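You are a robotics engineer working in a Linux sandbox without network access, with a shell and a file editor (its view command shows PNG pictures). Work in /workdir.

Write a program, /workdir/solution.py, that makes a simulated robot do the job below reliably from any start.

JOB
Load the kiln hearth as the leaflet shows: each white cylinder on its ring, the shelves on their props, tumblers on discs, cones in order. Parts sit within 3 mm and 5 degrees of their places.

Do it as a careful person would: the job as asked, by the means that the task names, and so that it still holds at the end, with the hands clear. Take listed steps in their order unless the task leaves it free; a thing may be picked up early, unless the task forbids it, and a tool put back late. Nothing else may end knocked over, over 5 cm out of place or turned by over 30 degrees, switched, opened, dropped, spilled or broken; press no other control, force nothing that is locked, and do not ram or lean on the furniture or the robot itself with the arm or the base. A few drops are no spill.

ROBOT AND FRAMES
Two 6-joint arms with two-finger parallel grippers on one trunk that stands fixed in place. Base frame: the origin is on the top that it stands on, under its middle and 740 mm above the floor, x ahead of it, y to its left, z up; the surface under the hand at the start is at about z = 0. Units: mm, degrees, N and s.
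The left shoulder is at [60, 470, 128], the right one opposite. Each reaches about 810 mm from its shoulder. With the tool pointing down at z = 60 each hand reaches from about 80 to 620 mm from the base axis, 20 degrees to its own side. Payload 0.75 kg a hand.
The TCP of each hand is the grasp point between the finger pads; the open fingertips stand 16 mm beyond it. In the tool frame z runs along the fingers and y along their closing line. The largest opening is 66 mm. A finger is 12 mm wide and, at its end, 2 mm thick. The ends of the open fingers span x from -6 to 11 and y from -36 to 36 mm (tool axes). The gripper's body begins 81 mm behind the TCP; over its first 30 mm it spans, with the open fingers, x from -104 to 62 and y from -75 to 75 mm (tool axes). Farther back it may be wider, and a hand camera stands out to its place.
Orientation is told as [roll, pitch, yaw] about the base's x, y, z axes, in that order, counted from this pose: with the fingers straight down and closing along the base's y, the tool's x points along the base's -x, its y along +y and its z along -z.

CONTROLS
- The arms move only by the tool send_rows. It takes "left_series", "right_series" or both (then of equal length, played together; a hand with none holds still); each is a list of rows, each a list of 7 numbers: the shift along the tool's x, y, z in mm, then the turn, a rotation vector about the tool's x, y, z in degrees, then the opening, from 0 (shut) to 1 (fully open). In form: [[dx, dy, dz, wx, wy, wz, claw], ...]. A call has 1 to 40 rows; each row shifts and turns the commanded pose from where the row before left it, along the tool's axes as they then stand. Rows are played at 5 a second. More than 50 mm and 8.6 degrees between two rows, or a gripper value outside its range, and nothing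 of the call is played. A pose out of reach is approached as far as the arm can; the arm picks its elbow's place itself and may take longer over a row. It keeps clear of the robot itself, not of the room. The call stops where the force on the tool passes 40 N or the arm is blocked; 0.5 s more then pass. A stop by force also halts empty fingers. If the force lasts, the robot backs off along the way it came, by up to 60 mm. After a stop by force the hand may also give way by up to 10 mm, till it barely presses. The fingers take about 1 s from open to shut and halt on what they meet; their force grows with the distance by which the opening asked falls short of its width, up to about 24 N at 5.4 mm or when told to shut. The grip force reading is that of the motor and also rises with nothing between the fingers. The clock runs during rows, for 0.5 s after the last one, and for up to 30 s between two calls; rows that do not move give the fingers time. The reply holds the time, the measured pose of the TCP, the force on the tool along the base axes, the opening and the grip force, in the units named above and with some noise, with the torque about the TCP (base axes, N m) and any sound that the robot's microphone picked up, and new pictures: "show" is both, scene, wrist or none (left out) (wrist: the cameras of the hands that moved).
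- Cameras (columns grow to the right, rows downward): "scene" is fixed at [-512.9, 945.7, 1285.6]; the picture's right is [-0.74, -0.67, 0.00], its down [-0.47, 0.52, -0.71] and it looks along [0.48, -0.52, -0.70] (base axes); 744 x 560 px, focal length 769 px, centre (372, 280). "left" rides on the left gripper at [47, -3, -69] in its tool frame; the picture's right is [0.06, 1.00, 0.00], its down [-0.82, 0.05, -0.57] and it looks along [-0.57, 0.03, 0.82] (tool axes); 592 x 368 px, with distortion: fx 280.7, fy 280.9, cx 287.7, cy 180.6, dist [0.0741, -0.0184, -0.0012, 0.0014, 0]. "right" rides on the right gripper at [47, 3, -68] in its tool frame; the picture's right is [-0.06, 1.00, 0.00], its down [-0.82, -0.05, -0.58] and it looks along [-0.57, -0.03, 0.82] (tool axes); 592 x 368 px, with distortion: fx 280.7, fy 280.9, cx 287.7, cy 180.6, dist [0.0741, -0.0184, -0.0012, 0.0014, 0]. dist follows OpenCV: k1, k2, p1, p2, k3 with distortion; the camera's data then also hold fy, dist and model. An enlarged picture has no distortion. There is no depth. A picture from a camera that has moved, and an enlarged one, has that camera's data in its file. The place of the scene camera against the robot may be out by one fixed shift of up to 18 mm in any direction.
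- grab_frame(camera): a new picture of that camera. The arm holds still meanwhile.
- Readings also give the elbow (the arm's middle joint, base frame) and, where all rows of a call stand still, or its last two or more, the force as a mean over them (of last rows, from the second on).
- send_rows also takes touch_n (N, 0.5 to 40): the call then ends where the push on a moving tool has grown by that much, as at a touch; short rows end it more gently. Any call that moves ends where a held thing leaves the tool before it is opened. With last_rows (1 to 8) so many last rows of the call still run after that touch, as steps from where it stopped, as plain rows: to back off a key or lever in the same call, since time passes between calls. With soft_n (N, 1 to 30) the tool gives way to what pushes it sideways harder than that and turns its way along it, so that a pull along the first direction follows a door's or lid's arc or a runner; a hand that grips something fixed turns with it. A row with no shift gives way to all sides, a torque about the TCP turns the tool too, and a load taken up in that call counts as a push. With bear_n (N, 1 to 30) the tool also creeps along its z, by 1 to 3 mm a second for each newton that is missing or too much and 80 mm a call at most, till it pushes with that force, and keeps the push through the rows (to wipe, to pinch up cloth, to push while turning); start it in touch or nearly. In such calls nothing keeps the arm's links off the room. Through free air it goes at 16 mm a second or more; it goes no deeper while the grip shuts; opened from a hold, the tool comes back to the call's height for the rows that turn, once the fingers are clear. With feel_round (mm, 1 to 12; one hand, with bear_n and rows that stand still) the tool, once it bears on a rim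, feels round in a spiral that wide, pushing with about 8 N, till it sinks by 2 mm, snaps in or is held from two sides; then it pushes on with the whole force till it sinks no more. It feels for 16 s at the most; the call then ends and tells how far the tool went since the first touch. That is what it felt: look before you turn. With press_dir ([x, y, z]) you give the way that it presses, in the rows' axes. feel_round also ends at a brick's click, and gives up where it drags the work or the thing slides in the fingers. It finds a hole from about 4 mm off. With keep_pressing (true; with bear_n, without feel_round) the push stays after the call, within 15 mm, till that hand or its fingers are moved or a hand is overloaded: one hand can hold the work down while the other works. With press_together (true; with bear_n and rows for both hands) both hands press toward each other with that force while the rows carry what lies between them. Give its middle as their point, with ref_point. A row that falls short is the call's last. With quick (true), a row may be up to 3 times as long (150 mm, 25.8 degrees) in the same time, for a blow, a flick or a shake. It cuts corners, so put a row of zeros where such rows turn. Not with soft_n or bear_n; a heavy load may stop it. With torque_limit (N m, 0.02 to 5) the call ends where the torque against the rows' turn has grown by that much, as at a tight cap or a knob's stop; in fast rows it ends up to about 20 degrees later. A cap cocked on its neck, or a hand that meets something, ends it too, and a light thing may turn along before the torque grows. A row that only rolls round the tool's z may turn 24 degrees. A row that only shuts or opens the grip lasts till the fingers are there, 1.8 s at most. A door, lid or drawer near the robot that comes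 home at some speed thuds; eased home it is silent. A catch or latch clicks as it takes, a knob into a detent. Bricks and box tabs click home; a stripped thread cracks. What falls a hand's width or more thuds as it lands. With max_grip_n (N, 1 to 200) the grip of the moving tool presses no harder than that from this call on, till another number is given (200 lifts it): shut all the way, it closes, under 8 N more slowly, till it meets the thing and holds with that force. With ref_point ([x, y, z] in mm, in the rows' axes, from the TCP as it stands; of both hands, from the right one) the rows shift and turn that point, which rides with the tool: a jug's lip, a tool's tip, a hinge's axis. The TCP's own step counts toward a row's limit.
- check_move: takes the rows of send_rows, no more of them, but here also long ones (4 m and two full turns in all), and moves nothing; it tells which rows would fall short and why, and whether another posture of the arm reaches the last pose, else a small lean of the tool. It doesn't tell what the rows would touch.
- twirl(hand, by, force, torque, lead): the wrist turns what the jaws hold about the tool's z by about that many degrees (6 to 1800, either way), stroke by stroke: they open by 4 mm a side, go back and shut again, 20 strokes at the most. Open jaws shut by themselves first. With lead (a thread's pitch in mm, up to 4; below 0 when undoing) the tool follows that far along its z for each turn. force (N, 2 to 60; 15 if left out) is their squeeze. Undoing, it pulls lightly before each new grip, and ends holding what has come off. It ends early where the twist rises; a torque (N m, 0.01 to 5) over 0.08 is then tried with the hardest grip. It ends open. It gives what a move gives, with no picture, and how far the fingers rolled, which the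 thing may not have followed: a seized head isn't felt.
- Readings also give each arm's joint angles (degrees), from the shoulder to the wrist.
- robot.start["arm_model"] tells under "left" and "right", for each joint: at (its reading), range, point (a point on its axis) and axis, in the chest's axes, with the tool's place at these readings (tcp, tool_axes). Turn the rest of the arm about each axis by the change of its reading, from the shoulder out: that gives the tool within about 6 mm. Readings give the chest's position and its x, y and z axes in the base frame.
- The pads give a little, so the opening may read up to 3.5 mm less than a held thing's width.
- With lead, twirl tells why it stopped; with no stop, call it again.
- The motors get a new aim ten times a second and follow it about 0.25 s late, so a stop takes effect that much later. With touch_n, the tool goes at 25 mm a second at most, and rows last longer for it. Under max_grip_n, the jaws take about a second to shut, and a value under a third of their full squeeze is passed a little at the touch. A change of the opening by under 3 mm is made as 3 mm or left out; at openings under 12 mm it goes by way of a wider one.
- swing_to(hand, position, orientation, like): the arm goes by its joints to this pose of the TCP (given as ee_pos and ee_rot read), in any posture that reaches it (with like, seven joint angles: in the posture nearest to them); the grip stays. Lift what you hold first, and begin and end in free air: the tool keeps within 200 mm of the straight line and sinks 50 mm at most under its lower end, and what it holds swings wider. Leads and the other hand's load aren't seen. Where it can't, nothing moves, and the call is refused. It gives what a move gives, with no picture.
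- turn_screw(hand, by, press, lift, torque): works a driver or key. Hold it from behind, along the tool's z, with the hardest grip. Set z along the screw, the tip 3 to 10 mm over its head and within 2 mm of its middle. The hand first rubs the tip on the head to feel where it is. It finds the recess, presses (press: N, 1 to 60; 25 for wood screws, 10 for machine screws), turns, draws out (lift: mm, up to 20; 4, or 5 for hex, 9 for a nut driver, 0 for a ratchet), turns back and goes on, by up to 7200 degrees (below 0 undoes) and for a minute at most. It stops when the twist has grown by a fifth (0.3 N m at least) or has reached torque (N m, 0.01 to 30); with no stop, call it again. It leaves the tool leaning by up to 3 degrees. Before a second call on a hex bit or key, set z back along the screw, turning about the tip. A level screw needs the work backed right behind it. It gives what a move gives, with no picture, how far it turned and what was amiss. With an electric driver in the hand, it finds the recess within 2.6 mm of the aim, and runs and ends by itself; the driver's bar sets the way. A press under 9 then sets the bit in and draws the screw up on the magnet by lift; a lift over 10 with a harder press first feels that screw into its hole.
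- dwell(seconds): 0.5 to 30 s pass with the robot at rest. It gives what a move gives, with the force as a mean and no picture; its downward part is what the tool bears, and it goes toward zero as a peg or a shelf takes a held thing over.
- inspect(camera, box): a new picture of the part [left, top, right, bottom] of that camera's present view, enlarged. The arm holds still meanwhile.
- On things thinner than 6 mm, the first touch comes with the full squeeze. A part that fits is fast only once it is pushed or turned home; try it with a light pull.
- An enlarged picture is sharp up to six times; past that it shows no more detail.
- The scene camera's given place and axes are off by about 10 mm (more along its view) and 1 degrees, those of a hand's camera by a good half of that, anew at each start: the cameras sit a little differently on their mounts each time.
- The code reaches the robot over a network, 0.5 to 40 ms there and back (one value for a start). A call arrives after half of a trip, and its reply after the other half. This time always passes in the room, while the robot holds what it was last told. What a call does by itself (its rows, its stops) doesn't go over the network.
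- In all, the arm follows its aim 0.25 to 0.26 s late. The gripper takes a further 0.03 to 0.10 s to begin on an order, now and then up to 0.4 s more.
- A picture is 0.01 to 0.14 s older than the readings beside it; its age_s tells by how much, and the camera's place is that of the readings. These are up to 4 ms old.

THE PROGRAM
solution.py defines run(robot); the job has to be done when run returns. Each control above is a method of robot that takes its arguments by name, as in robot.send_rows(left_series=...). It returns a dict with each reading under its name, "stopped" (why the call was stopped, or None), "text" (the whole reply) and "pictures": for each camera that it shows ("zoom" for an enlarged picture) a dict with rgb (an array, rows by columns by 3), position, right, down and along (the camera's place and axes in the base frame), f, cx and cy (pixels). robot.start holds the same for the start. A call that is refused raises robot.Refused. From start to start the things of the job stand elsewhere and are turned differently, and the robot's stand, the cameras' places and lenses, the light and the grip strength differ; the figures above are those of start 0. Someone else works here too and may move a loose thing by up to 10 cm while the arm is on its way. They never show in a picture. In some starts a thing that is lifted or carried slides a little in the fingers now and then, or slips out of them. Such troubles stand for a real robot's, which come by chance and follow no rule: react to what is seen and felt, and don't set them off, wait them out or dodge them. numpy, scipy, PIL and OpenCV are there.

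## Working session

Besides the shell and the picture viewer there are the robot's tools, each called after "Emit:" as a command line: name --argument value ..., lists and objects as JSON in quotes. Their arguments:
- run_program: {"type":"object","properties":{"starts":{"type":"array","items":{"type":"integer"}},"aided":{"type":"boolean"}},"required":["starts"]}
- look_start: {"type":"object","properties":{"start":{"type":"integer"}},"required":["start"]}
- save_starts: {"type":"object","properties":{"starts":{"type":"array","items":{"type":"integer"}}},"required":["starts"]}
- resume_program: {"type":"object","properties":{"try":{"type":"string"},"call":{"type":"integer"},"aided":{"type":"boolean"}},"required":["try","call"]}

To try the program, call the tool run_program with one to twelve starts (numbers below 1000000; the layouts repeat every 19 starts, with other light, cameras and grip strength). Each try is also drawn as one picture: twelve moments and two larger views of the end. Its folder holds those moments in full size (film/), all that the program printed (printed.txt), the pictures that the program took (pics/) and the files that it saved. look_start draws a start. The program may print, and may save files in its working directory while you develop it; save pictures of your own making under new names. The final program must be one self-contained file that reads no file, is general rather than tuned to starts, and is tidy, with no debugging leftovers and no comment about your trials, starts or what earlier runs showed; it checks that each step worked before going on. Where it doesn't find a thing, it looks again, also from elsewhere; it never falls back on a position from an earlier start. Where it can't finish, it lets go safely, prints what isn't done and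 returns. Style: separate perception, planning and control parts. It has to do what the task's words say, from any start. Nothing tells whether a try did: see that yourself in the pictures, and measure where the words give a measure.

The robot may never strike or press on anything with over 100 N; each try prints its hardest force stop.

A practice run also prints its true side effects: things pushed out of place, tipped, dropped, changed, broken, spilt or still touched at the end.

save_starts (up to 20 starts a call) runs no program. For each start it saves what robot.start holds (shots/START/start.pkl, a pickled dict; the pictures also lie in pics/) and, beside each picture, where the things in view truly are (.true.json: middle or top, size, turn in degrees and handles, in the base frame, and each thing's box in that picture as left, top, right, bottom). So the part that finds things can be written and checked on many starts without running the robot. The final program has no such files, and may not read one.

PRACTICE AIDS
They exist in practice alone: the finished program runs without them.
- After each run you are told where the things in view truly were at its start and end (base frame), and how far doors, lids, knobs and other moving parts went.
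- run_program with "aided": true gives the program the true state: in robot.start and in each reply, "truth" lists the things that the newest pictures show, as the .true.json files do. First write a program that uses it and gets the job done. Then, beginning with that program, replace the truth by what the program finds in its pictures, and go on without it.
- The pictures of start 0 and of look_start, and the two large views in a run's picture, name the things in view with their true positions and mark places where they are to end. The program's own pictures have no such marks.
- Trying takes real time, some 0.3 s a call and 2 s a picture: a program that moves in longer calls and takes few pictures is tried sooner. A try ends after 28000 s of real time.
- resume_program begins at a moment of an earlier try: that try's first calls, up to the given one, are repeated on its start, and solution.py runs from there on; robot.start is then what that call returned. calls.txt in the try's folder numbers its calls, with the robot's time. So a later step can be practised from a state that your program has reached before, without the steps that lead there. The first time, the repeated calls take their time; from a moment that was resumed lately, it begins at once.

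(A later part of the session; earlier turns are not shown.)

```bash
cd /workdir && cat src/d2*.py src/d3*.py src/e1*.py
```

```text
# ======================================================================================================
# Perception: finding the fixtures and the parts
# ======================================================================================================

WORKTOP = (np.array([340.0, 0.0]), 390.0, 760.0)   # the middle and the half sizes of the area to search
GRID = 3.0
SEARCH_ORDER = [[SHELF, DISC, GREEN, BLUE, YELLOW, PINK, PURPLE, TILE], [WIDE, MEDIUM, NARROW, PROP], [PLAQUE]]


def balance_colours(views):
    """Take the commonest colour on the table, in the views of one camera, as its neutral grey."""
    grid = level_grid(*WORKTOP, 12)
    tints = np.vstack([view.tints(grid[view.sees(grid)]) + view.neutral for view in views])
    tints = tints[np.isfinite(tints[:, 0])]
    neutral = np.median(tints, 0)
    for width in (0.15, 0.08, 0.05, 0.05):
        neutral = np.average(tints, 0, np.exp(-(np.linalg.norm(tints - neutral, axis=1) / width) ** 4) + 1e-9)
    for view in views:
        view.neutral = neutral
    return neutral


def likeness(tints, kind):
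    """How well colours match a kind's, whose saturation may vary with the light, from 0 to 1."""
    miss, spread = tints - kind.tint, 0.08 + kind.mottle
    paler = miss @ unit(kind.tint)
    square = (dot(miss, miss) - paler ** 2) / spread ** 2 + (paler / (spread + 0.25 * np.linalg.norm(kind.tint))) ** 2
    return np.nan_to_num(np.exp(-0.5 * square), nan=0.7 if np.linalg.norm(kind.tint) < 0.4 else 0.1)


def colour_match(views, thing, others):
    """How well the pictures show the part's colour where it is supposed to be."""
    solid = thing.shape.solids[-1]
    points = transform(thing.pose, solid.centre + 0.7 * (solid.surface[::3] - solid.centre))
    tints = [view.tints(points[view.sees(points, others)]) for view in views]
    return likeness(np.vstack(tints), thing.kind).mean() if sum(map(len, tints)) else 0.0


def showing(views, body, others=(), most=8):
    """The views that show the body best."""
    points = transform(body.pose, body.shape.thinned(24).samples[:, :3])
    near = [view for view in views if view.contains(points).any()]
    worth = np.array([view.sees(points, others).mean() * (view.focal / np.linalg.norm(view.eye - body.position)) ** 0.5
                      for view in near])
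    return [near[index] for index in np.argsort(-worth)[:most] if worth[index] > 0]


class Scan:
    """A shape's turns, tried at a patch of places in some views, and the evidence for each."""

    def __init__(self, shape, poses, places, step, views, coverage=1.0):
        middle = places.mean(0)
        self.shape, self.step, self.views, self.weights = shape, step, views, (coverage + 0.7) ** -0.8
        self.poses, self.offsets = shifted(poses, middle), places - middle
        self.ratings = np.zeros((len(poses), len(places)))


def run_scans(views, scans):
    for view in views:
        for scan in scans:
            if view in scan.views:
                scan.ratings += scan.weights * rate_poses(view, scan.shape, scan.poses, scan.offsets, scan.step)
        for cell in [cell for cell in view.charts if cell == "powers" or cell < 4]:
            del view.charts[cell]


def patches(places, size):
    """The places' indices, grouped by their level and by squares of the size."""
    keys = np.floor(places / [size, size, 1]) @ [1, 1e3, 1e6]
    return [np.flatnonzero(keys == key) for key in np.unique(keys)]


def best_poses(scans, count, apart):
    """The best rated poses of the scans that lie apart from each other."""
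    if not scans:
        return []
    poses = np.concatenate([shifted(scan.poses[scan.ratings.argmax(0)], scan.offsets) for scan in scans])
    ratings = np.concatenate([scan.ratings.max(0) for scan in scans])
    return [poses[column] for _, column in best_ratings(ratings[None], poses[:, :3, 3], count, apart)]


def find_fixtures(views, wanted, hearth):
    """The level poses of large things, each given as its shape and the middle of the area where it may be."""
    poses = np.array([flat_pose(0, 0, 0, yaw) for yaw in np.arange(-12, 13, 3)])
    scans = []
    for shape, middle in wanted:
        grid, thin = level_grid(middle, 140, 220, 8.0), shape.thinned(180)
        near = showing(views, Body(shape, flat_pose(*middle)), most=24)
        scans.append([Scan(thin, poses, grid[patch], 8.0, near) for patch in patches(grid, 150)])
    run_scans(views, sum(scans, []))
    found = []
    for (shape, _), own in zip(wanted, scans):
        trials = [Body(shape, pose) for pose in best_poses(own, 4, 14)]
        fits = [register(showing(views, body, most=20), [body], body.position, (15, 15, 1, 0.2, 0.2, 3), 9, [hearth],
                         play=0.7) for body in trials]
        fit, body = max(zip(fits, trials), key=lambda pair: pair[0].merit)
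        pose = fit.shift @ body.pose
        found.append((Body(shape, flat_pose(*pose[:2, 3], 0, yaw_of(pose))), fit))
    return found


def resting_places(grid, supports):
    """The points of a level grid, raised to the top of what lies there; both levels near an edge."""
    places, covered = [], np.zeros(len(grid), bool)
    tops = [(transform(body.pose, solid.corners)[:, 2].max(), body, solid) for body in supports
            for solid in body.shape.solids if np.ptp(solid.corners, axis=0)[:2].min() > 28]
    for top, body, solid in sorted(tops, key=lambda entry: -entry[0]):
        inside = transform(inverse(body.pose), grid)
        inside[:, 2] = solid.centre[2]
        planes = solid.planes[np.abs(solid.planes[:, 2]) < 0.5]
        depth = (inside @ planes[:, :3].T + planes[:, 3]).max(1)
        places.append(grid[~covered & (depth < 5)] + Z * round(top))
        covered |= depth < -5
    return np.vstack([*places, grid[~covered]])


def busy(views, places):
    """Which places have edges near them in most views, unlike the bare table."""
    votes, seen = np.zeros(len(places)), np.zeros(len(places))
    for view in views:
        inside = np.flatnonzero(view.contains(places))
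        if len(inside):
            pixels, depth = view.project(places[inside])
            edged = ((view.tensor[::2, ::2, 0] + view.tensor[::2, ::2, 2] * 1.0) * TENSOR_UNIT > FAINT_EDGE ** 2)
            free = cv2.distanceTransform((~edged).astype(np.uint8), cv2.DIST_L2, 3)
            columns, rows = (pixels / 2).astype(int).T
            votes[inside] += 2 * free[rows, columns] * depth / view.focal < 30
            seen[inside] += 1
    return votes > 0.6 * seen


def rest_scans(views, kind, down, places, sights):
    """Scans for a kind lying with one direction down, at those places where its colour shows."""
    rest = kind.resting(down, 0, 0, 0, 0)
    extent = np.ptp(transform(rest, kind.shape.corners), axis=0)
    step = 2 * GRID if np.sort(extent)[1] > 40 else GRID
    stride = min(20, np.degrees(3 * step / extent[:2].max()))
    poses = np.array([kind.resting(down, 0, 0, 0, yaw) for yaw in kind.yaws(down, stride)])
    keep = np.all(np.round(places[:, :2] / GRID) % round(step / GRID) == 0, axis=1)
    places, sights = places[keep], sights[:, keep]
    if kind is SHELF and down is kind.rests[0]:
        racked = places[:, 2] == BOARD_TOP
        places, sights = places[racked] + Z * (SLAT_TOP - BOARD_TOP), sights[:, racked]
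    votes, seen = np.zeros(len(places)), np.zeros(len(places))
    for view, sight in zip(views, sights):
        inside = np.flatnonzero(sight)
        inside = inside[view.contains(places[inside] + rest[:3, 3])]
        votes[inside] += likeness(view.tints(places[inside] + rest[:3, 3]), kind) > 0.2
        seen[inside] += 1
    likely = votes > 0.3 * seen
    places, sights, thin = places[likely], sights[:, likely], kind.shape.thinned(100)
    scans = []
    for patch in patches(places, 100):
        if kind is SHELF:
            near = showing(views, Body(thin, shifted(rest, places[patch].mean(0))))
            scans.append(Scan(thin, poses, places[patch], step, near))
            continue
        shares = sights[:, patch].mean(1)
        chosen = [index for index in np.argsort(-shares) if shares[index] > 0.15]
        chosen = chosen[:np.searchsorted(np.cumsum(shares[chosen]), 4.5) + 1]
        scans.append(Scan(thin, poses, places[patch], step, [views[index] for index in chosen],
                          sights[chosen][:, patch].sum(0)))
    return scans


@dataclass
class Candidate:
    part: Part
    fit: Fit
    colour: float

    @property
    def credible(self):
        return self.fit.support > 0.45 and self.colour > 0.35 and self.fit.evidence > 25

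    @property
    def plain(self):
        return self.credible and self.fit.support > 0.66


def examine(views, thing, others, reach=6.0, play=0.6):
    """Fit a part to the views: as it would lie on a level, or leaning if that fits clearly better."""
    views = showing(views, thing, others)

    def fit_from(start, sink, lean):
        return register(views, [thing], thing.position, (8, 8, sink, lean, lean, 12), reach, others, start, play)

    fit = fit_from(np.eye(4), 1.5, 0.8)
    if fit.support > 0.17 and thing.kind is not SHELF:
        leaning = fit_from(fit.shift, 5, 10)
        if leaning.merit > fit.merit + 0.05 * fit.evidence:
            level = motion(twist_between(np.eye(4), leaning.shift, thing.position) * [1, 1, 0, 0, 0, 1], thing.position)
            fit = max(fit, fit_from(level, 1.5, 0.8), key=lambda f: f.merit)
            fit = leaning if leaning.merit > fit.merit + 0.05 * fit.evidence else fit
    found = part(thing.kind, fit.shift @ thing.pose)
    return Candidate(found, fit, colour_match(views, found, others) if views else 0.0)


def overlap(a, b, depth=4.0):
    """Whether two bodies reach into each other, or a part has sunk into a fixture."""
    if not isinstance(b, Part):
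        return b.distance(a.position[None])[0] < -2 or b.distance(a.corners).min() < -8
    if np.linalg.norm(a.position - b.position) > a.shape.bounds[1] + b.shape.bounds[1] + 20:
        return False
    inner = [np.vstack([transform(body.pose, s.centre + (s.surface - s.centre) * share)
                        for s in body.shape.solids for share in (1.0, 0.5, 0.0)]) for body in (a, b)]
    thin = min(np.ptp(s.corners, axis=0).min() for body in (a, b) for s in body.shape.solids)
    return min(a.distance(inner[1]).min(), b.distance(inner[0]).min()) < -min(depth, 0.4 * thin)


def ranked_candidates(views, kind, scans, count, others):
    """Examine a kind's best rated poses till so many are plainly there or the tries are used up."""
    candidates = []
    for pose in best_poses(scans, 25 * count, 12):
        plain = [candidate.part for candidate in candidates if candidate.plain]
        if len(plain) >= count or len(candidates) >= 2 * count + 3:
            break
        if not any(overlap(part(kind, pose), body, 9.0) for body in plain):
            candidates.append(examine(views, part(kind, pose), [*others, *plain]))
    return candidates


def best_explanation(views, candidates, missing, others):
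    """The credible candidates that explain the most without reaching into each other."""
    chosen = []
    for candidate in sorted(candidates, key=lambda c: -c.fit.merit * c.colour):
        kind, known = candidate.part.kind, [*others, *(c.part for c in chosen)]
        if candidate.fit.support > 0.3 and sum(c.part.kind is kind for c in chosen) < missing[kind]:
            if not any(overlap(candidate.part, body) for body in known):
                if not candidate.plain:
                    candidate = examine(views, candidate.part, known, 3.0)
                if candidate.credible:
                    chosen.append(candidate)
    return chosen


def find_parts(views, missing, grid, supports, others):
    """Look over a grid of places for the missing parts (a count for each kind), among the other bodies.

    What is plainly seen in its usual way of lying is accepted first, which narrows the search for the rest.
    """
    places = resting_places(grid, supports)
    places = places[np.min([body.distance(places + 4 * Z) for body in others if body not in supports], axis=0) > 0]
    places = places[busy(views, places + 10 * Z)]
    tall = [body for body in others if body.shape is LEAFLET]
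    sights = np.array([view.open_to(places + 20 * Z, tall) for view in views])
    found, doubtful, lacking = [], [], dict(missing)
    for rank, group in itertools.product(range(max(len(kind.rests) for kind in missing)), SEARCH_ORDER):
        kinds = [kind for kind in group if lacking.get(kind) and rank < len(kind.rests)]
        if kinds:
            known = [*others, *(candidate.part for candidate in found)]
            free = np.all([c.part.distance(places + 4 * Z) > 3 for c in found] + [places[:, 2] >= 0], axis=0)
            scans = {kind: rest_scans(views, kind, kind.rests[rank], places[free], sights[:, free]) for kind in kinds}
            run_scans(views, sum(scans.values(), []))
            fresh = [c for kind in kinds for c in ranked_candidates(views, kind, scans[kind], lacking[kind], known)]
            chosen = best_explanation(views, doubtful + fresh, lacking, known)
            doubtful = [candidate for candidate in chosen if not candidate.plain]
            for candidate in chosen:
                if candidate.plain:
                    found.append(candidate)
                    lacking[candidate.part.kind] -= 1
    return found + doubtful


def find_clutter(views, known, table):
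    """Bodies for whatever else lies on the table: the space that is coloured, not grey, in every view of it."""
    step, levels = 10.0, (12, 28, 44, 60, 76)
    grid = level_grid(*WORKTOP, step)
    grid = grid[table.distance(grid - 20 * Z) < -9]
    points = np.vstack([grid + Z * level for level in levels])
    points = points[np.min([body.distance(points) for body in known], axis=0) > 10]
    votes, seen = np.zeros(len(points)), np.zeros(len(points))
    for view in views:
        explained = np.zeros(view.size[::-1], np.uint8)
        for corners in (transform(body.pose, solid.corners) for body in known for solid in body.shape.solids):
            pixels, depth = view.project(corners)
            if depth.min() > 10:
                cv2.fillConvexPoly(explained, cv2.convexHull(pixels.astype(np.int32)), 1)
        inside = np.flatnonzero(view.open_to(points, ()))
        pixels = view.project(points[inside])[0]
        on_table = table.distance(view.on_level(pixels, -20)) < 0
        coloured = np.linalg.norm(np.nan_to_num(view.tints(points[inside])), axis=1) > 0.3
        counts = ~explained[tuple(pixels.astype(int).T[::-1])].astype(bool) & (on_table | ~coloured)
        votes[inside] += coloured & counts
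        seen[inside] += counts
    points = points[(votes >= 2) & (votes > 0.85 * seen)]
    if len(points) < 2:
        return []
    groups = fcluster(linkage(points), 1.7 * step, "distance")
    cell = block((-step, -step, -16), (step, step, 12)).corners
    return [Body(solids_shape(Solid((points[groups == group, None] + cell).reshape(-1, 3))), np.eye(4))
            for group in np.unique(groups) if (groups == group).sum() >= 12]


# ======================================================================================================
# Perception: what is known of the table, and keeping it up to date
# ======================================================================================================

UNSURVEYED = Body(solids_shape(block((-100, -900, 0), (900, 900, 110)), block((500, -350, 0), (900, 350, 330)),
                               block((660, -900, 0), (900, 900, 1200)), block((-600, 582, 0), (900, 900, 1200)),
                               block((-600, -900, 0), (900, -582, 1200))), np.eye(4))


def nearest_symmetry(kind, pose, other):
    """Of the poses that look the same as the first, the one that is turned least from the other."""
    poses = pose @ kind.symmetries
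    best = poses[np.einsum("kij,ij->k", poses[:, :3, :3], other[:3, :3]).argmax()]
    return best if kind.turns else best @ flat_pose(0, 0, 0, yaw_of(inverse(best) @ other))


def misplacement(thing, target):
    """How far a part is from a pose: in mm and in degrees."""
    twist = twist_between(nearest_symmetry(thing.kind, target, thing.pose), thing.pose)
    return np.linalg.norm(twist[:3]), np.linalg.norm(twist[3:])


class World:
    """The fixtures, the parts whose places are known, and which of those are loaded."""

    def __init__(self):
        self.hearth = self.table = None
        self.boards, self.fixtures = [], [UNSURVEYED]
        self.parts, self.loaded = [], {}

    def bodies(self, *without):
        things = [*STAND, *self.fixtures, *self.boards, self.hearth, *self.parts]
        return [body for body in things if body is not None and body not in without]

    @property
    def load(self):
        return [self.hearth, *self.loaded.values()]

    @property
    def loose(self):
        return [thing for thing in self.parts if thing not in self.loaded.values()]

    @property
    def supports(self):
        return [*self.boards, *(body for body in self.load if body.shape in (HEARTH, SHELF.shape))]

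    @property
    def missing(self):
        counts = {kind: count - sum(thing.kind is kind for thing in self.parts) for kind, count in COUNTS.items()}
        return {kind: count for kind, count in counts.items() if count}

    def target(self, slot):
        """The pose for a slot's part; a cone follows its socket."""
        if slot.depth and slot.bases:
            base = slot.bases[0]
            return self.loaded[base].pose @ inverse(base.pose) @ slot.pose
        return self.hearth.pose @ slot.pose

    def unload(self, thing):
        self.loaded = {slot: other for slot, other in self.loaded.items() if other is not thing}

    def forget(self, thing):
        self.unload(thing)
        self.parts.remove(thing)


def tool_spread(tool, spread):
    """The covariance of a twist whose standard deviations are given along a tool's axes."""
    axes = np.kron(np.eye(2), tool[:3, :3])
    return axes @ np.diag(np.square(spread)) @ axes.T


def fit_held(views, thing, tool, others):
    """Fit a part in the fingers: as it lay before, unless it has clearly slid or swung about their closing line."""
    pivot = transform(tool, Z * 9.0)

    def fit_from(slide, swing, spread, reach):
        start = motion(np.concatenate([tool[:3, :3] @ slide, tool[:3, 1] * swing]), pivot)
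        fit = register(views, [Body(thing.shape, start @ thing.pose)], pivot, tool_spread(tool, spread), reach, others)
        fit.shift = fit.shift @ start
        return fit

    loose, slides = (3, 0.7, 3, 1.5, 6, 3), [np.zeros(3), 8 * Z, 16 * Z, 8 * X, -8 * X]
    steady = fit_from(slides[0], 0, (0.03,) * 6, 0.0)
    moved = max((fit_from(slides[0], 0, loose, reach) for reach in (1.5, 4.0)), key=lambda fit: fit.merit)
    for swings in ((0,), (12, -12), (25, -25), (45, -45), (70, -70)):
        if max(steady.support, moved.support) < 0.55:
            moved = max(moved, *(fit_from(slide, swing, loose, 6.0) for slide in slides for swing in swings),
                        key=lambda fit: fit.merit)
    log(f"   held steady {steady.support:.2f}/{steady.evidence:.0f} moved {moved.support:.2f}/{moved.evidence:.0f}", twist_between(np.eye(4), inverse(tool) @ moved.shift @ tool, 9 * Z), "TAKEN" if moved.merit > steady.merit + 3 + 0.12 * steady.expected else "")  # dev
    return moved if moved.merit > steady.merit + 3 + 0.12 * steady.expected else steady


def fit_resting(views, thing, others, reach):
    """Fit a part at rest: right where it is thought to be, unless it clearly fits better within the reach."""
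    near, far = (examine(views, thing, others, distance, 0.25) for distance in (1.5, reach))
    return far if far.fit.merit > near.fit.merit + 0.06 * near.fit.expected else near


def still_there(views, thing, others):
    """Whether the views leave it likely that a part is at its place; the first view, if clear, refines the place."""
    fits = [register([view], [thing], thing.position, (4, 4, 1.5, 1, 1, 4), 7.0, others, play=0.5) for view in views]
    log(f"     near {thing.kind.name}", *[f"{f.support:.2f}/{f.expected:.0f} {twist_between(thing.pose, f.shift @ thing.pose)[:3]}" for f in fits])  # dev
    if fits[0].support > 0.66 and fits[0].evidence > 50:
        thing.pose = fits[0].shift @ thing.pose
    telling = [fit for fit in fits if fit.expected > 30]
    return not telling or max(fit.support for fit in telling) > 0.35


# ======================================================================================================
# Planning: clearances, routes and viewpoints
# ======================================================================================================

def clearance(shape, poses, obstacles, limit=40.0):
    """For each pose of the shape, its least distance to the obstacles, up to the limit."""
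    least = np.full(len(poses), float(limit))
    for solid in shape.solids:
        centres = transform_each(poses, solid.centre[None])[:, 0]
        for body in obstacles:
            frame = inverse(body.pose)
            for other in body.shape.solids:
                near = other.distance(transform(frame, centres)) - solid.radius < least
                if near.any():
                    points = transform_each(frame @ poses[near], solid.surface)
                    least[near] = np.minimum(least[near], other.distance(points).min(1))
    return least


def arm_clearance(model, joints, opening, obstacles, load=None, limit=40.0):
    """For rows of joint angles, the least distance to the obstacles of the arm and of its load (a body in its tool)."""
    frames = model.frames(joints)
    moving = arm_bodies(frames, opening)
    if load is not None:
        moving.append(Body(load.shape, frames[:, 6] @ load.pose))
    upper_arm, rest = moving[0], moving[1:]
    gaps = [clearance(upper_arm.shape, upper_arm.pose, [body for body in obstacles if body not in STAND], limit)]
    return np.min(gaps + [clearance(body.shape, body.pose, obstacles, limit) for body in rest], axis=0)


def paced(side, path, stride):
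    """A path of joint angles cut into rows of about the stride (mm), shorter ones at its start and end."""
    fine = np.vstack([np.linspace(a, b, int(np.abs(b - a).max() / 2) + 2) for a, b in zip(path, path[1:])])
    tools = link_frames(side, fine)[:, 6]
    shift = np.linalg.norm(np.diff(tools[:, :3, 3], axis=0), axis=1)
    swing = np.linalg.norm(np.diff(tools[:, :3, :3], axis=0), axis=(1, 2)) * np.degrees(0.5 ** 0.5)
    done = np.concatenate([[0], np.cumsum(np.maximum(shift, 5.5 * swing) + 1e-6)])
    count = int(done[-1] / stride + min(2.0, done[-1] / 6)) + 1
    strides = np.minimum(np.minimum(np.arange(1, count + 1) / 2.5, np.arange(count, 0, -1) / 3), 1)
    marks = np.cumsum(strides) / strides.sum() * done[-1]
    return np.column_stack([np.interp(marks, done, column) for column in fine.T])


def raised(joints, angle):
    """The posture with the arm swung up at its shoulder and the tool pointing much as before."""
    change = angle * np.array([0, -1, 0, 0, np.cos(np.radians(joints[3])), 0])
    return np.clip(joints + change, np.minimum(USABLE_JOINTS[0], joints), np.maximum(USABLE_JOINTS[1], joints))


def upright(joints):
    """The posture with the elbow over the shoulder and the hand held high, free to swing round."""
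    return np.array([joints[0], -10, 75, 0, 110, joints[5]])


def plan_route(model, start, goal, opening, obstacles, load=None, margin=28.0):
    """Joint angles that lead to the goal, as low as keeps the margin; None if there is no such route."""
    angles = sorted(itertools.product((0, 7, 15, 26, 40), repeat=2), key=lambda pair: sum(pair) + max(pair))
    routes = [np.array([start, raised(start, up), raised(goal, down), goal]) for up, down in angles]
    routes += [np.array([start, raised(start, up), upright(start), upright(goal), raised(goal, down), goal])
               for up, down in angles[:9]]
    for wanted in (margin, 0.5 * margin):
        for corners in routes:
            path = np.vstack([start, paced(model.side, corners, 22.0)])
            gaps = arm_clearance(model, path, opening, obstacles, load, wanted + 1)
            gone = np.concatenate([[0], np.cumsum(np.linalg.norm(np.diff(model.tool(path)[:, :3, 3], axis=0), axis=1))])
            needed = np.minimum(np.minimum(gaps[0] + 0.08 * gone, gaps[-1] + 0.08 * (gone[-1] - gone)) - 2, wanted)
            if np.all(gaps >= needed):
                return corners[1:]
    return None


def travel(start, goals):
    """How long the way from one posture to others is, in degrees of the large joints."""
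    return np.linalg.norm((goals - start) * [1, 1, 0.8, 0.5, 0.5, 0.35], axis=-1)


def viewpoints(model, target, distances, slants):
    """The postures in which the hand's camera is aimed at the target; slants count from the vertical."""
    cameras = []
    for slant, bearing, spin in itertools.product(slants, range(0, 360, 30), range(0, 360, 30)):
        rotation = turn(Z * bearing) @ turn(Y * (180 + slant)) @ turn(Z * spin)
        cameras += [make_pose(rotation, target - distance * rotation[:, 2]) for distance in distances]
    joints = model.joints(np.array(cameras) @ inverse(model.mount))
    return joints[(joint_room(joints) > 6) & (np.abs(joints[:, 3]) < 80)]


def parking_posture(model, obstacles, eye, middle):
    """The folded posture that hides the least of the worktop, and above all of its middle, from an eye."""
    watched = [(level_grid(middle, 130, 170, 25) + height * Z, 4) for height in (40, 200)] + [(level_grid(*WORKTOP, 40), 1)]
    costs = 3 * np.maximum(40 - arm_clearance(model, PARKS, WIDEST, obstacles), 0) + np.arange(len(PARKS))
    for index, posture in enumerate(PARKS):
        bodies = arm_bodies(model.frames(posture), WIDEST)
        for points, weight in watched:
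            costs[index] += 100 * weight * np.any([body.hides(points, eye, 5.0) for body in bodies], axis=0).mean()
    return PARKS[costs.argmin()]


def calibration_postures(model, target, start, obstacles, count, random):
    """Postures that together tell the most about the arm's errors, in an order that keeps the way short."""
    joints = viewpoints(model, target, (270, 340, 430, 540), (8, 25, 40, 55))
    joints = joints[random.permutation(len(joints))[:500]]
    joints = joints[arm_clearance(model, joints, WIDEST, obstacles) >= 40]
    cameras = model.camera(joints)
    weights = 300 / np.linalg.norm(cameras[:, :3, 3] - target, axis=1)[:, None, None] / np.repeat([0.3, 0.12], 3)
    effects = []
    for errors in model.errors + 0.01 * np.diag(ArmModel.SPREAD):
        change = ArmModel(model.side, model.given_mount, errors).camera(joints) @ np.linalg.inv(cameras)
        shifts = transform_each(change, target[None])[:, 0] - target
        effects.append(100 * np.hstack([shifts, turn_vector(change[:, :3, :3])]))
    effects = np.stack(effects, 1) * weights
    gains, known, chosen = effects @ np.swapaxes(effects, 1, 2), np.eye(len(ArmModel.SPREAD)), []
    for _ in range(min(count, len(joints))):
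        best = np.linalg.slogdet(known + gains)[1].argmax()
        known, gains[best] = known + gains[best], 0
        chosen.append(joints[best])
    ordered = [start]
    while chosen:
        ordered.append(chosen.pop(travel(ordered[-1], np.array(chosen)).argmin()))
    return ordered[1:]
```

```bash
cd /workdir && cat src/e2*.py src/e3*.py src/f1*.py src/g1*.py
```

```text
# ======================================================================================================
# Planning: grasps, and the room that they need
# ======================================================================================================

class Relief:
    """A map of heights that tells quickly how much room there is for a hand coming from above."""

    CELL, ORIGIN, SIZE = 1.5, np.array([-150.0, -960.0]), np.array([700, 1280])
    MARGINS = np.array([0, 1.5, 3, 6, 12])
    UPWARD = 0.4   # a gap above a surface counts as 1 / UPWARD times as wide as one beside it

    def __init__(self, bodies):
        self.heights = np.zeros(self.SIZE, np.float32)
        for body in bodies:
            for solid in body.shape.solids:
                self.draw(solid, body.pose)
        kernels = [cv2.getStructuringElement(cv2.MORPH_ELLIPSE, (2 * round(margin / self.CELL) + 1,) * 2)
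                   for margin in self.MARGINS]
        self.layers = np.array([cv2.dilate(self.heights, kernel).ravel() + np.float32(self.UPWARD * margin)
                                for kernel, margin in zip(kernels, self.MARGINS)])

    def cells(self, points):
        return np.clip(((points[..., :2] - self.ORIGIN) / self.CELL + 0.5).astype(np.int32), 0, self.SIZE - 1)

    def draw(self, solid, pose):
        cells = self.cells(transform(pose, solid.corners))
        (x0, y0), (x1, y1) = cells.min(0), cells.max(0) + 1
        xs, ys = (np.arange(a, b, dtype=np.float32) * self.CELL + origin
                  for a, b, origin in zip((x0, y0), (x1, y1), self.ORIGIN))
        top, bottom = np.full((2, len(xs), len(ys)), [[[2000]], [[-2000]]], np.float32)
        for nx, ny, nz, offset in solid.planes @ inverse(pose):
            level = -(nx * xs[:, None] + ny * ys + offset - 0.3 * np.hypot(nx, ny)) / (nz if abs(nz) > 1e-4 else 1e-4)
            top, bottom = (np.minimum(top, level), bottom) if nz > -1e-4 else (top, np.maximum(bottom, level))
        patch = self.heights[x0:x1, y0:y1]
        patch[...] = np.maximum(patch, np.where(top >= bottom, top, 0))

    def height(self, points):
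        return self.heights[tuple(np.moveaxis(self.cells(points), -1, 0))]

    def room(self, poses, points):
        """For each pose, the margin that the points (one set, or one for each pose) keep from the relief."""
        rooms = np.zeros(len(poses))
        for first in range(0, len(poses), 400):
            rows = slice(first, first + 400)
            placed = transform_each(poses[rows], points if points.ndim == 2 else points[rows])
            cells = self.cells(placed) @ [self.SIZE[1], 1]
            gaps = np.array([(placed[..., 2] - layer[cells]).min(1) for layer in self.layers])
            shares = np.clip(gaps[:-1] / np.maximum(gaps[:-1] - gaps[1:], 1e-6), 0, 1)
            rooms[rows] = np.diff(self.MARGINS) @ shares
        return rooms

    def free_spots(self, table, radius, near, count):
        """Level spots on the table or on its boards, well spread: roomy ones that are not far from some points."""
        steps = cv2.morphologyEx(self.heights, cv2.MORPH_GRADIENT, np.ones((3, 3), np.uint8)) > 1.0
        level, low = (cv2.distanceTransform((~mask).astype(np.uint8), cv2.DIST_L2, 5) * self.CELL
                      for mask in (steps, self.heights > SLAT_TOP + 1))
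        spots = level_grid((340, 0), 260, 640, 10.0)
        cells = tuple(self.cells(spots).T)
        spots[:, 2] = self.heights[cells]
        rooms = np.where((level[cells] > radius + 6) & (low[cells] > radius + 14), np.minimum(low[cells], 90), 0)
        rooms[table.distance(spots * [1, 1, 0] - 15 * Z) > -14] = 0
        rooms[np.min([np.linalg.norm(spots - shoulder(side), axis=1) for side in SIDES.values()], axis=0) > 600] = 0
        rooms /= 1 + np.linalg.norm(spots[:, None] - near, axis=2).mean(1) / 500
        return spots[[column for _, column in best_ratings(rooms[None], spots, count, 60)]]


def spread_points(shape, spacings, growths):
    """Points on a shape's solids, each solid with its own spacing and grown by its own margin."""
    points = []
    for solid, spacing, growth in zip(shape.solids, spacings, growths):
        _, first = np.unique(np.floor(solid.surface / spacing), axis=0, return_index=True)
        own = np.vstack([solid.corners, solid.surface[first]])
        points.append(own + growth * unit(own - solid.centre))
    return np.vstack(points)


FINGER_POINTS = spread_points(FINGER, (5, 10, 20), (0, 1, 3))
PALM_POINTS = spread_points(PALM, (20, 16, 20, 40), (7, 5, 7, 7))
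LINK_POINTS = {index: spread_points(LINKS[index], (60, 60), (12, 12)) for index in (2, 3, 4)}
FINGER_GAP = 5.0       # between each finger and the part on the way down to it
HOVER = 55.0           # how far above a grasp or a place the hand stops to look
STEEPEST = 58.0        # the tool's largest angle from pointing down
TIGHTEST = 1.0         # the least room between the hand and other things
RELAY_COST = 5.0


def hand_points(openings):
    fingers = FINGER_POINTS + np.asarray(openings)[:, None, None] / 2 * Y
    palms = np.broadcast_to(PALM_POINTS, (len(fingers), *PALM_POINTS.shape))
    return np.concatenate([fingers, fingers * [1, -1, 1], palms], axis=1)


@dataclass
class Grasps:
    """Poses of the tool in a part's frame, with the width held, the spot touched and a cost for each."""
    tools: np.ndarray
    widths: np.ndarray
    contacts: np.ndarray
    costs: np.ndarray

    def __getitem__(self, index):
        return Grasps(self.tools[index], self.widths[index], self.contacts[index], self.costs[index])

    @property
    def openings(self):
        return np.minimum(self.widths + 2 * FINGER_GAP, WIDEST)


def grasp_fan(contact, closing, width, cost=0.0, depth=7.0, floor=None):
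    """Grasps that close along one line, coming from all round it; the fingertips stay above a floor, if given."""
    for angle in range(0, 360, 10):
        approach = turn(closing * angle) @ -Z
        rotation = np.column_stack([cross(closing, approach), closing, approach])
        tool = make_pose(rotation, contact - rotation @ [1.5, 0, FINGERTIP - depth])
        if floor is not None and approach[2] < 0:
            tool[2, 3] += max(0.0, floor - transform(tool, FINGER.solids[0].corners)[:, 2].min())
        if floor is None or approach[2] < -0.5:
            yield tool, width, contact, cost


def cone_fans():
    """Across a face and the opposite edge; or, to lift it from lying, across the face that it lies on."""
    def radius(z):
        return np.interp(z, (-30, 30), CONE_RADII)

    fans = [grasp_fan(np.array([radius(z) / 4, 0, z]), side * X, 1.5 * radius(z), cost)
            for z, cost in ((6.0, 0.0), (16.0, 1.0)) for side in (1, -1)]
    lying = YELLOW.resting(YELLOW.rests[1], 0, 0, 0, 0)
    for side in (1, -1):
        contact = transform(lying, np.array([-radius(-8) / 2, 0, -8.0]))
        for tool, *_ in grasp_fan(contact, side * Y, 0, depth=1.0, floor=0.6):
            fans.append([(inverse(lying) @ tool, 3 ** 0.5 * radius(-12), np.array([0, 0, -8.0]), 12.0)])
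    return fans


def grasps_of(kind):
    width, length, height = np.ptp(kind.shape.corners, axis=0)
    if kind is DISC:
        fans = [grasp_fan(-1.5 * Z, Y, width, depth=3.0, floor=-2.4)]
    elif kind is SHELF:
        fans = [grasp_fan(0 * Z, X, width, depth=8.0, floor=-9.0)]
    elif kind is PLAQUE:
        fans = [grasp_fan(y * Y, side * X, width, abs(y) / 12, depth=5.0) for y in (0, 15, -15) for side in (1, -1)]
        fans += [grasp_fan(Z, side * X, width, 0.2, depth=3.0, floor=-4.0) for side in (1, -1)]
    elif kind is PROP:
        fans = [grasp_fan(z * Z, axis, size, cost + extra) for z, cost in ((24, 0.0), (30, 0.8), (12, 0.5), (0, 1.0))
                for axis, size, extra in ((Y, length, 0.0), (X, width, 0.5))]
    elif kind is TILE:
        fans = [grasp_fan(z * Z, axis, size, cost + extra) for z, cost in ((2, 0.0), (8, 0.7), (-12, 1.5))
                for axis, size, extra in ((X, 7.0, 0.0), (Y, length, 2.0))]
    elif kind.turns == 3:
        fans = cone_fans()
    else:
        fans = [grasp_fan(z * Z, Y, width, cost)
                for z, cost in ((height / 2 - 13, 0.0), (height / 2 - 7, 0.8), (0, 0.8), (13 - height / 2, 1.5))]
    grasps = Grasps(*(np.array(column, float) for column in zip(*itertools.chain(*fans))))
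    backs = hand_points(grasps.widths)[:, hand_points([0])[0, :, 2] < -45]
    return grasps[Body(kind.shape, np.eye(4)).distance(transform_each(grasps.tools, backs)).min(1) > 3]


GRASPS = {kind: grasps_of(kind) for kind in KINDS}


def leeway(joints):
    """The joints' room; that of a nearly straight elbow counts for less, as it yields little reach."""
    return np.fmin(joint_room(joints), 0.4 * (joints[:, 2] - USABLE_JOINTS[0, 2]))


def station_costs(model, kind, poses, grasps, relief, start=None):
    """The cost of each grasp (columns) on the part at each pose (rows), and its best tool pose among the symmetries."""
    turned = poses[:, None] @ kind.symmetries
    approaches = turned[..., 2, :3] @ grasps.tools[:, :3, 2].T
    slopes = np.degrees(np.arcsin(np.clip(np.abs(turned[..., 2, :3] @ grasps.tools[:, :3, 1].T), 0, 1)))
    station, symmetry, grasp = np.nonzero((approaches < -np.cos(np.radians(STEEPEST))) & (slopes < 32))
    tools = turned[station, symmetry] @ grasps.tools[grasp]
    joints = model.rough_joints(tools)
    reach = np.minimum(leeway(joints), leeway(model.rough_joints(shifted(tools, HOVER * Z))))
    station, symmetry, grasp, tools, joints, reach = (a[reach > 1.5] for a in (station, symmetry, grasp, tools, joints, reach))
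    levers = np.einsum("kij,kj->ki", turned[station, symmetry, :3, :3], grasps.contacts[grasp] - kind.mass_centre)
    costs = ((angle_between(tools[:, :3, 2], -Z) / 32) ** 2 + (slopes[station, symmetry, grasp] / 12) ** 2
             + (angle_between(tools[:, :3, :3] @ model.mount[:3, 2], -Z) / 62) ** 4 + (7 / reach) ** 2
             + dot(levers[:, :2], levers[:, :2]) / 16 ** 2 + (np.minimum(levers[:, 2], 0) / 10) ** 2)
    if start is not None:
        costs += travel(start, joints) / 250
    rooms = np.zeros(len(costs))
    for opening in np.unique(grasps.openings[grasp]):
        same = grasps.openings[grasp] == opening
        rooms[same] = relief.room(tools[same], hand_points([opening])[0])
    roomy = rooms > TIGHTEST
    frames = model.frames(joints[roomy])
    for index, points in LINK_POINTS.items():
        rooms[roomy] = np.minimum(rooms[roomy], relief.room(frames[:, index], points))
    costs += np.where(rooms > TIGHTEST, (5.5 / np.maximum(rooms, TIGHTEST)) ** 2, np.inf)
    least = np.full((len(poses), len(grasps.costs)), np.inf)
    best = np.zeros((*least.shape, 4, 4))
    order = np.argsort(-costs)
    least[station[order], grasp[order]], best[station[order], grasp[order]] = costs[order], tools[order]
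    return least, best


# ======================================================================================================
# Planning: the transfers that take a part to its place
# ======================================================================================================

@dataclass
class Transfer:
    """One hand takes a part with one grasp and sets it down at a goal; the cost includes what must follow."""
    thing: Part
    arm: object
    grasp: Grasps
    tool: np.ndarray
    goal: np.ndarray
    final: bool
    cost: float


def way_out(tool):
    """The direction nearest to up in which open fingers slide off a part."""
    return unit(Z - tool[:3, 1] * tool[2, 1])


def lookout(model, tool, opening, obstacles):
    """A pose back from a grasp, from which the hand's camera sees the part and the way down to it is free."""
    hover = shifted(tool, HOVER * way_out(tool))
    for distance, share in itertools.product((110, 80, 140, 55), (0, 0.35, 0.7, 1)):
        pose = shifted(tool, distance * unit((1 - share) * way_out(tool) - share * tool[:3, 2]))
        _, row, depth = transform(inverse(pose @ model.mount), transform(tool, 20 * Z))
        joints = model.joints(straight_line(pose, hover, 15.0))
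        if abs(row) < 0.5 * depth and joint_room(joints).min() > 1:
            gaps = arm_clearance(model, joints, opening, obstacles, limit=16)
            if gaps.min() >= gaps[-1] - 1:
                return pose
    return hover


def relay_poses(kind, relief, table, near, downs):
    """Poses in which a part can be set down on free spots."""
    poses = []
    for down in downs:
        rest = kind.resting(down, 0, 0, 0, 0)
        radius = np.linalg.norm(transform(rest, kind.shape.corners)[:, :2], axis=1).max()
        poses += [kind.resting(down, *spot, yaw) for spot in relief.free_spots(table, radius, near, 16 // len(downs))
                  for yaw in kind.yaws(down, 30)]
    return np.array(poses).reshape(-1, 4, 4)


def plan_placing(arm, thing, width, goals, relief):
    """The best of the goals, turned as suits the hand, for a part as it lies in the fingers; None if none will do."""
    grip = inverse(thing.pose) @ arm.tool
    grasp = Grasps(grip[None], np.array([width]), transform(grip, 9 * Z)[None], np.zeros(1))
    costs, tools = station_costs(arm.model, thing.kind, goals, grasp, relief, arm.joints)
    return tools[costs.argmin(), 0] @ inverse(grip) if costs.min(initial=np.inf) < np.inf else None


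class Planner:
    """Chooses the next transfer, and shuns those that have failed."""

    def __init__(self, world, arms):
        self.world, self.arms = world, arms
        self.failures = []

    def penalties(self, kind):
        """For each arm and grasp, a cost that grows with the failures of grasps like it."""
        grasps = GRASPS[kind]
        costs = np.zeros((len(self.arms), len(grasps.costs)))
        for failed in (transfer for transfer in self.failures if transfer.thing.kind is kind):
            angles = angle_between(grasps.tools[:, :3, 2], failed.grasp.tools[:3, 2])
            alike = np.exp(-(angles / 15) ** 2) * (np.abs(grasps.widths - failed.grasp.widths) < 1)
            costs += np.outer([3.0 if arm is failed.arm else 1.0 for arm in self.arms], alike)
        return costs

    def transfer(self, thing, target, ignored=()):
        """The first transfer of the best way that brings a part to the target; with none, to any free spot.

        A way is one transfer, or leads over one or two free spots where the part is taken anew.
        """
        kind, grasps, relief = thing.kind, GRASPS[thing.kind], Relief(self.world.bodies(thing, *ignored))
        everything = np.ones((len(self.arms), len(grasps.costs)), bool)
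        handling = grasps.costs + self.penalties(kind)

        def costs_at(poses, wanted):
            costs = np.full((len(poses), *wanted.shape), np.inf)
            for index, arm in enumerate(self.arms):
                costs[:, index, wanted[index]] = station_costs(arm.model, kind, poses, grasps[wanted[index]], relief)[0]
            return costs

        def cheapest(totals, goals, final):
            goal, arm, grasp = np.unravel_index(totals.argmin(), totals.shape)
            return Transfer(thing, self.arms[arm], grasps[grasp], tools[arm, grasp], goals[goal], final, totals.min())

        starts = [station_costs(arm.model, kind, thing.pose[None], grasps, relief, arm.joints) for arm in self.arms]
        picks, tools = (np.concatenate(column) for column in zip(*starts))
        picks, ends = picks + handling, [thing.pose] if target is None else [thing.pose, target]
        places = np.full(picks.shape, np.inf) if target is None else costs_at(target[None], everything)[0]
        best = cheapest((picks + places)[None], [target], True)
        least = picks.min() + (0 if target is None else (places + handling).min() + RELAY_COST)
        for downs in ([-Z], kind.rests[:2]):
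            if least == np.inf or best.cost < least + (1.5 if len(downs) == 1 else 15):
                break
            relays = relay_poses(kind, relief, self.world.table, np.array(ends)[:, :3, 3], downs)
            if len(relays):
                wanted = (picks < picks.min() + 8) | (places < places.min() + 5) if len(downs) == 1 else everything
                stations = costs_at(relays, wanted)
                onward = np.linalg.norm(relays[:, None, :3, 3] - np.array(ends)[:, :3, 3], axis=2).sum(1) / 500
                if target is not None:
                    last = (stations + places + handling).min((1, 2)) + RELAY_COST
                    arrivals = (stations + last[:, None, None]).min(0)
                    onward += np.minimum(last, (stations + arrivals + handling).min((1, 2)) + RELAY_COST)
                best = min(best, cheapest(picks + stations + onward[:, None, None], relays, False), key=lambda t: t.cost)
        return best

    def with_clearing(self, transfer, target, kept=()):
        """The transfer, or one that takes a neighbour out of its way if that is worth it."""
        thing = transfer.thing
        spots = np.array([thing.position] if target is None else [thing.position, target[:3, 3]])
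        gaps = {other: other.distance(spots).min() - thing.shape.bounds[1]
                for other in self.world.loose if other is not thing and other not in kept}
        near = sorted((other for other in gaps if gaps[other] < 70), key=gaps.get)
        if transfer.cost < 12 or not near or self.transfer(thing, target, near).cost + 9 >= transfer.cost:
            return transfer
        costs = {other: self.transfer(thing, target, [other]).cost for other in near[:4]}
        for other in sorted(costs, key=costs.get):
            clearing = self.transfer(other, None)
            if not kept:
                clearing = self.with_clearing(clearing, None, [thing])
            if clearing.cost < np.inf and (transfer.cost == np.inf or clearing.cost + costs[other] < transfer.cost):
                return clearing
        return transfer

    def next_transfer(self, slot):
        """The transfer that brings a slot nearer to being loaded."""
        target = self.world.target(slot)
        in_the_way = [thing for thing in self.world.loose if overlap(part(slot.kind, shifted(target, 2 * Z)), thing, -3.0)]
        for thing in in_the_way:
            if thing.kind is not slot.kind or len(in_the_way) > 1:
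                return self.with_clearing(self.transfer(thing, None), None)
        things = in_the_way or [thing for thing in self.world.loose if thing.kind is slot.kind]
        transfers = sorted((self.transfer(thing, target) for thing in things), key=lambda transfer: transfer.cost)
        for transfer in transfers:
            transfer = self.with_clearing(transfer, target)
            if transfer.cost < np.inf:
                return transfer
        raise Trouble(f"no grasp was found for the {slot.name}")


# ======================================================================================================
# Control: one arm
# ======================================================================================================

class Trouble(Exception):
    """A step did not go as planned."""


class Lost(Trouble):
    """A part is not where it should be; it is likely near a spot."""

    def __init__(self, message, near):
        super().__init__(message)
        self.near = near


def read_tool(reply, hand):
    rotation = Rotation.from_euler("xyz", reply[f"{hand}_ee_rot"], degrees=True).as_matrix()
    return make_pose(rotation @ np.diag([-1.0, 1.0, -1.0]), reply[f"{hand}_ee_pos"])


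def rows_between(start, end):
    """Shifts and turns, along the tool's axes and within a row's limits, that lead from one pose to another."""
    twist = twist_between(start, end)
    count = int(max(np.linalg.norm(twist[:3]) / 48, np.linalg.norm(twist[3:]) / 8.3)) + 1
    poses = [blend(start, end, i / count) for i in range(count + 1)]
    steps = [inverse(a) @ b for a, b in zip(poses, poses[1:])]
    return [[*step[:3, 3].tolist(), *turn_vector(step[:3, :3]).tolist()] for step in steps]


class Arm:
    """An arm's readings and motions.

    Each joint sags under its command and stops short of it by its friction. So the command leads by the sag
    and, while the joint is to turn, by the friction's band. Both are learnt from every free motion.
    """

    BAND = np.array([0.1, 0.9, 0.4, 0.07, 0.1, 0.1])
    NEGLIGIBLE = np.array([0.05, 0.08, 0.12, 0.08, 0.08, 0.2])

    def __init__(self, robot, hand):
        self.robot, self.hand, self.side = robot, hand, SIDES[hand]
        self.command = read_tool(robot.start, hand)
        self.model = ArmModel(self.side, inverse(self.command) @ camera_pose(robot.start["pictures"][hand]))
        self.sag, self.band = np.array([0, -1.0, -0.35, 0, -0.1, 0]), self.BAND
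        self.asked_opening = WIDEST
        self.note(robot.start)

    def note(self, reply):
        self.joints = solve_joints(self.side, read_tool(reply, self.hand))
        self.opening = reply[f"{self.hand}_finger_gap"]
        self.force = np.array(reply[f"{self.hand}_wrist_force"])
        self.reply = reply

    @property
    def tool(self):
        return self.model.tool(self.joints)

    @property
    def holding(self):
        return self.asked_opening == 0 and self.opening > 1.5

    def bodies(self):
        return arm_bodies(self.model.frames(self.joints), self.opening)

    def send(self, rows, **options):
        """Play rows; after a stop the command is where the tool stands."""
        for first in range(0, len(rows), 40):
            series = [[*row, self.asked_opening / WIDEST] for row in rows[first:first + 40]]
            reply = self.robot.send_rows(**{f"{self.hand}_series": series}, show="none", **options)
            self.note(reply)
            if reply["stopped"] or "short" in reply["text"]:
                self.command = read_tool(reply, self.hand)
                log("STOP", reply["text"])  # dev
                raise Trouble(f"the {self.hand} arm stopped: {reply['stopped'] or 'a row fell short'}")

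    def play(self, waypoints, free=True):
        """Lead the joints through the waypoints, one for each row, and leave them at rest within their bands."""
        trail = np.vstack([[self.joints] * 3, waypoints])
        ways = np.clip((trail[3:] - trail[:-3]) / self.NEGLIGIBLE, -1, 1) ** 3
        leads = np.vstack([ways, ways[-1], np.zeros(6)]) * self.band + self.sag
        rows = []
        for command in link_frames(self.side, np.vstack([waypoints, [waypoints[-1]] * 2]) + leads)[:, 6]:
            rows += rows_between(self.command, command)
            self.command = command
        self.send(rows)
        if free:
            short, far = waypoints[-1] - self.joints, np.abs(trail[-1] - trail[0]).max() > 12
            self.sag = self.sag + (0.9 if far else 0.45) * np.abs(ways[-1]) * short
            self.band = np.clip(self.band + (not far) * 0.15 * ways[-1] * short, 0.5 * self.BAND, 1.6 * self.BAND)

    def follow(self, path, stride=40.0, free=True):
        """Go along a path of joint angles."""
        self.play(paced(self.side, np.vstack([self.joints, path]), stride), free)

    def glide(self, tool, stride=8.0, free=True):
        """Go in a straight line to a pose of the tool."""
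        path = self.model.joints(straight_line(self.tool, tool))
        if np.isnan(path).any():
            raise Trouble(f"the {self.hand} arm can't reach that far")
        self.follow(path[1:], stride, free)

    def back_off(self, shift):
        """Go by a shift, or by as much of it as can be reached."""
        path = self.model.joints(straight_line(self.tool, shifted(self.tool, shift)))[1:]
        path = path[np.cumsum(np.isnan(path[:, 0])) == 0]
        if len(path):
            self.follow(path, 10.0, free=False)

    def settle(self, tool, within=0.6):
        """Bring the tool, which is already near, precisely to a pose."""
        for _ in range(7):
            miss = twist_between(self.tool, tool)
            if np.linalg.norm(miss * [1, 1, 0.7, 0.8, 0.8, 0.8]) < within:
                break
            self.glide(tool, 5.0)
            within *= 1.12
        log(f"   settled after {_}", twist_between(tool, self.tool))  # dev

    def anchor(self):
        """Give the arm a command that is known exactly, where it stands."""
        position, orientation = (list(self.reply[f"{self.hand}_ee_{name}"]) for name in ("pos", "rot"))
        self.command = read_tool(self.reply, self.hand)
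        self.note(self.robot.swing_to(hand=self.hand, position=position, orientation=orientation,
                                      like=list(self.reply[f"{self.hand}_joint angles"])))

    def set_fingers(self, opening):
        """Open or shut the fingers while the arm holds still."""
        self.asked_opening = float(np.clip(opening, 0, WIDEST))
        self.send([[0.0] * 6] * 3)


# ======================================================================================================
# Control: both arms among the things on the table
# ======================================================================================================

class Cell:
    def __init__(self, robot):
        self.world = World()
        self.arms = [Arm(robot, hand) for hand in SIDES]
        self.cameras = {arm: WristCamera(robot, arm) for arm in self.arms}
        self.scene = SceneCamera(robot, self.arms)

    def obstacles(self, arm, *without):
        others = [body for other in self.arms if other is not arm for body in other.bodies()]
        return [GROUND, *self.world.bodies(*without), *others]

    def go(self, arm, goal, held=None):
        """Take an arm, and the part that it holds, round everything known to a posture."""
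        load = held and Body(held.shape, inverse(arm.tool) @ held.pose)
        opening = max(arm.opening, arm.asked_opening)
        route = plan_route(arm.model, arm.joints, goal, opening, self.obstacles(arm, held), load)
        if route is None:
            raise Trouble(f"the {arm.hand} arm has no free way")
        try:
            arm.follow(route, 28.0 if held else 42.0)
        finally:
            if held:
                held.pose = arm.tool @ load.pose

    def park(self, arm):
        """Fold an arm away, where it hides the least from the scene camera."""
        middle = WORKTOP[0] if self.world.hearth is None else self.world.hearth.position[:2]
        posture = parking_posture(arm.model, self.obstacles(arm), self.scene.pose[:3, 3], middle)
        if travel(arm.joints, posture) > 8:
            self.go(arm, posture)

    def make_way(self, arm):
        for other in self.arms:
            if other is not arm and travel(other.joints, PARKS).min() > 8:
                self.park(other)
```

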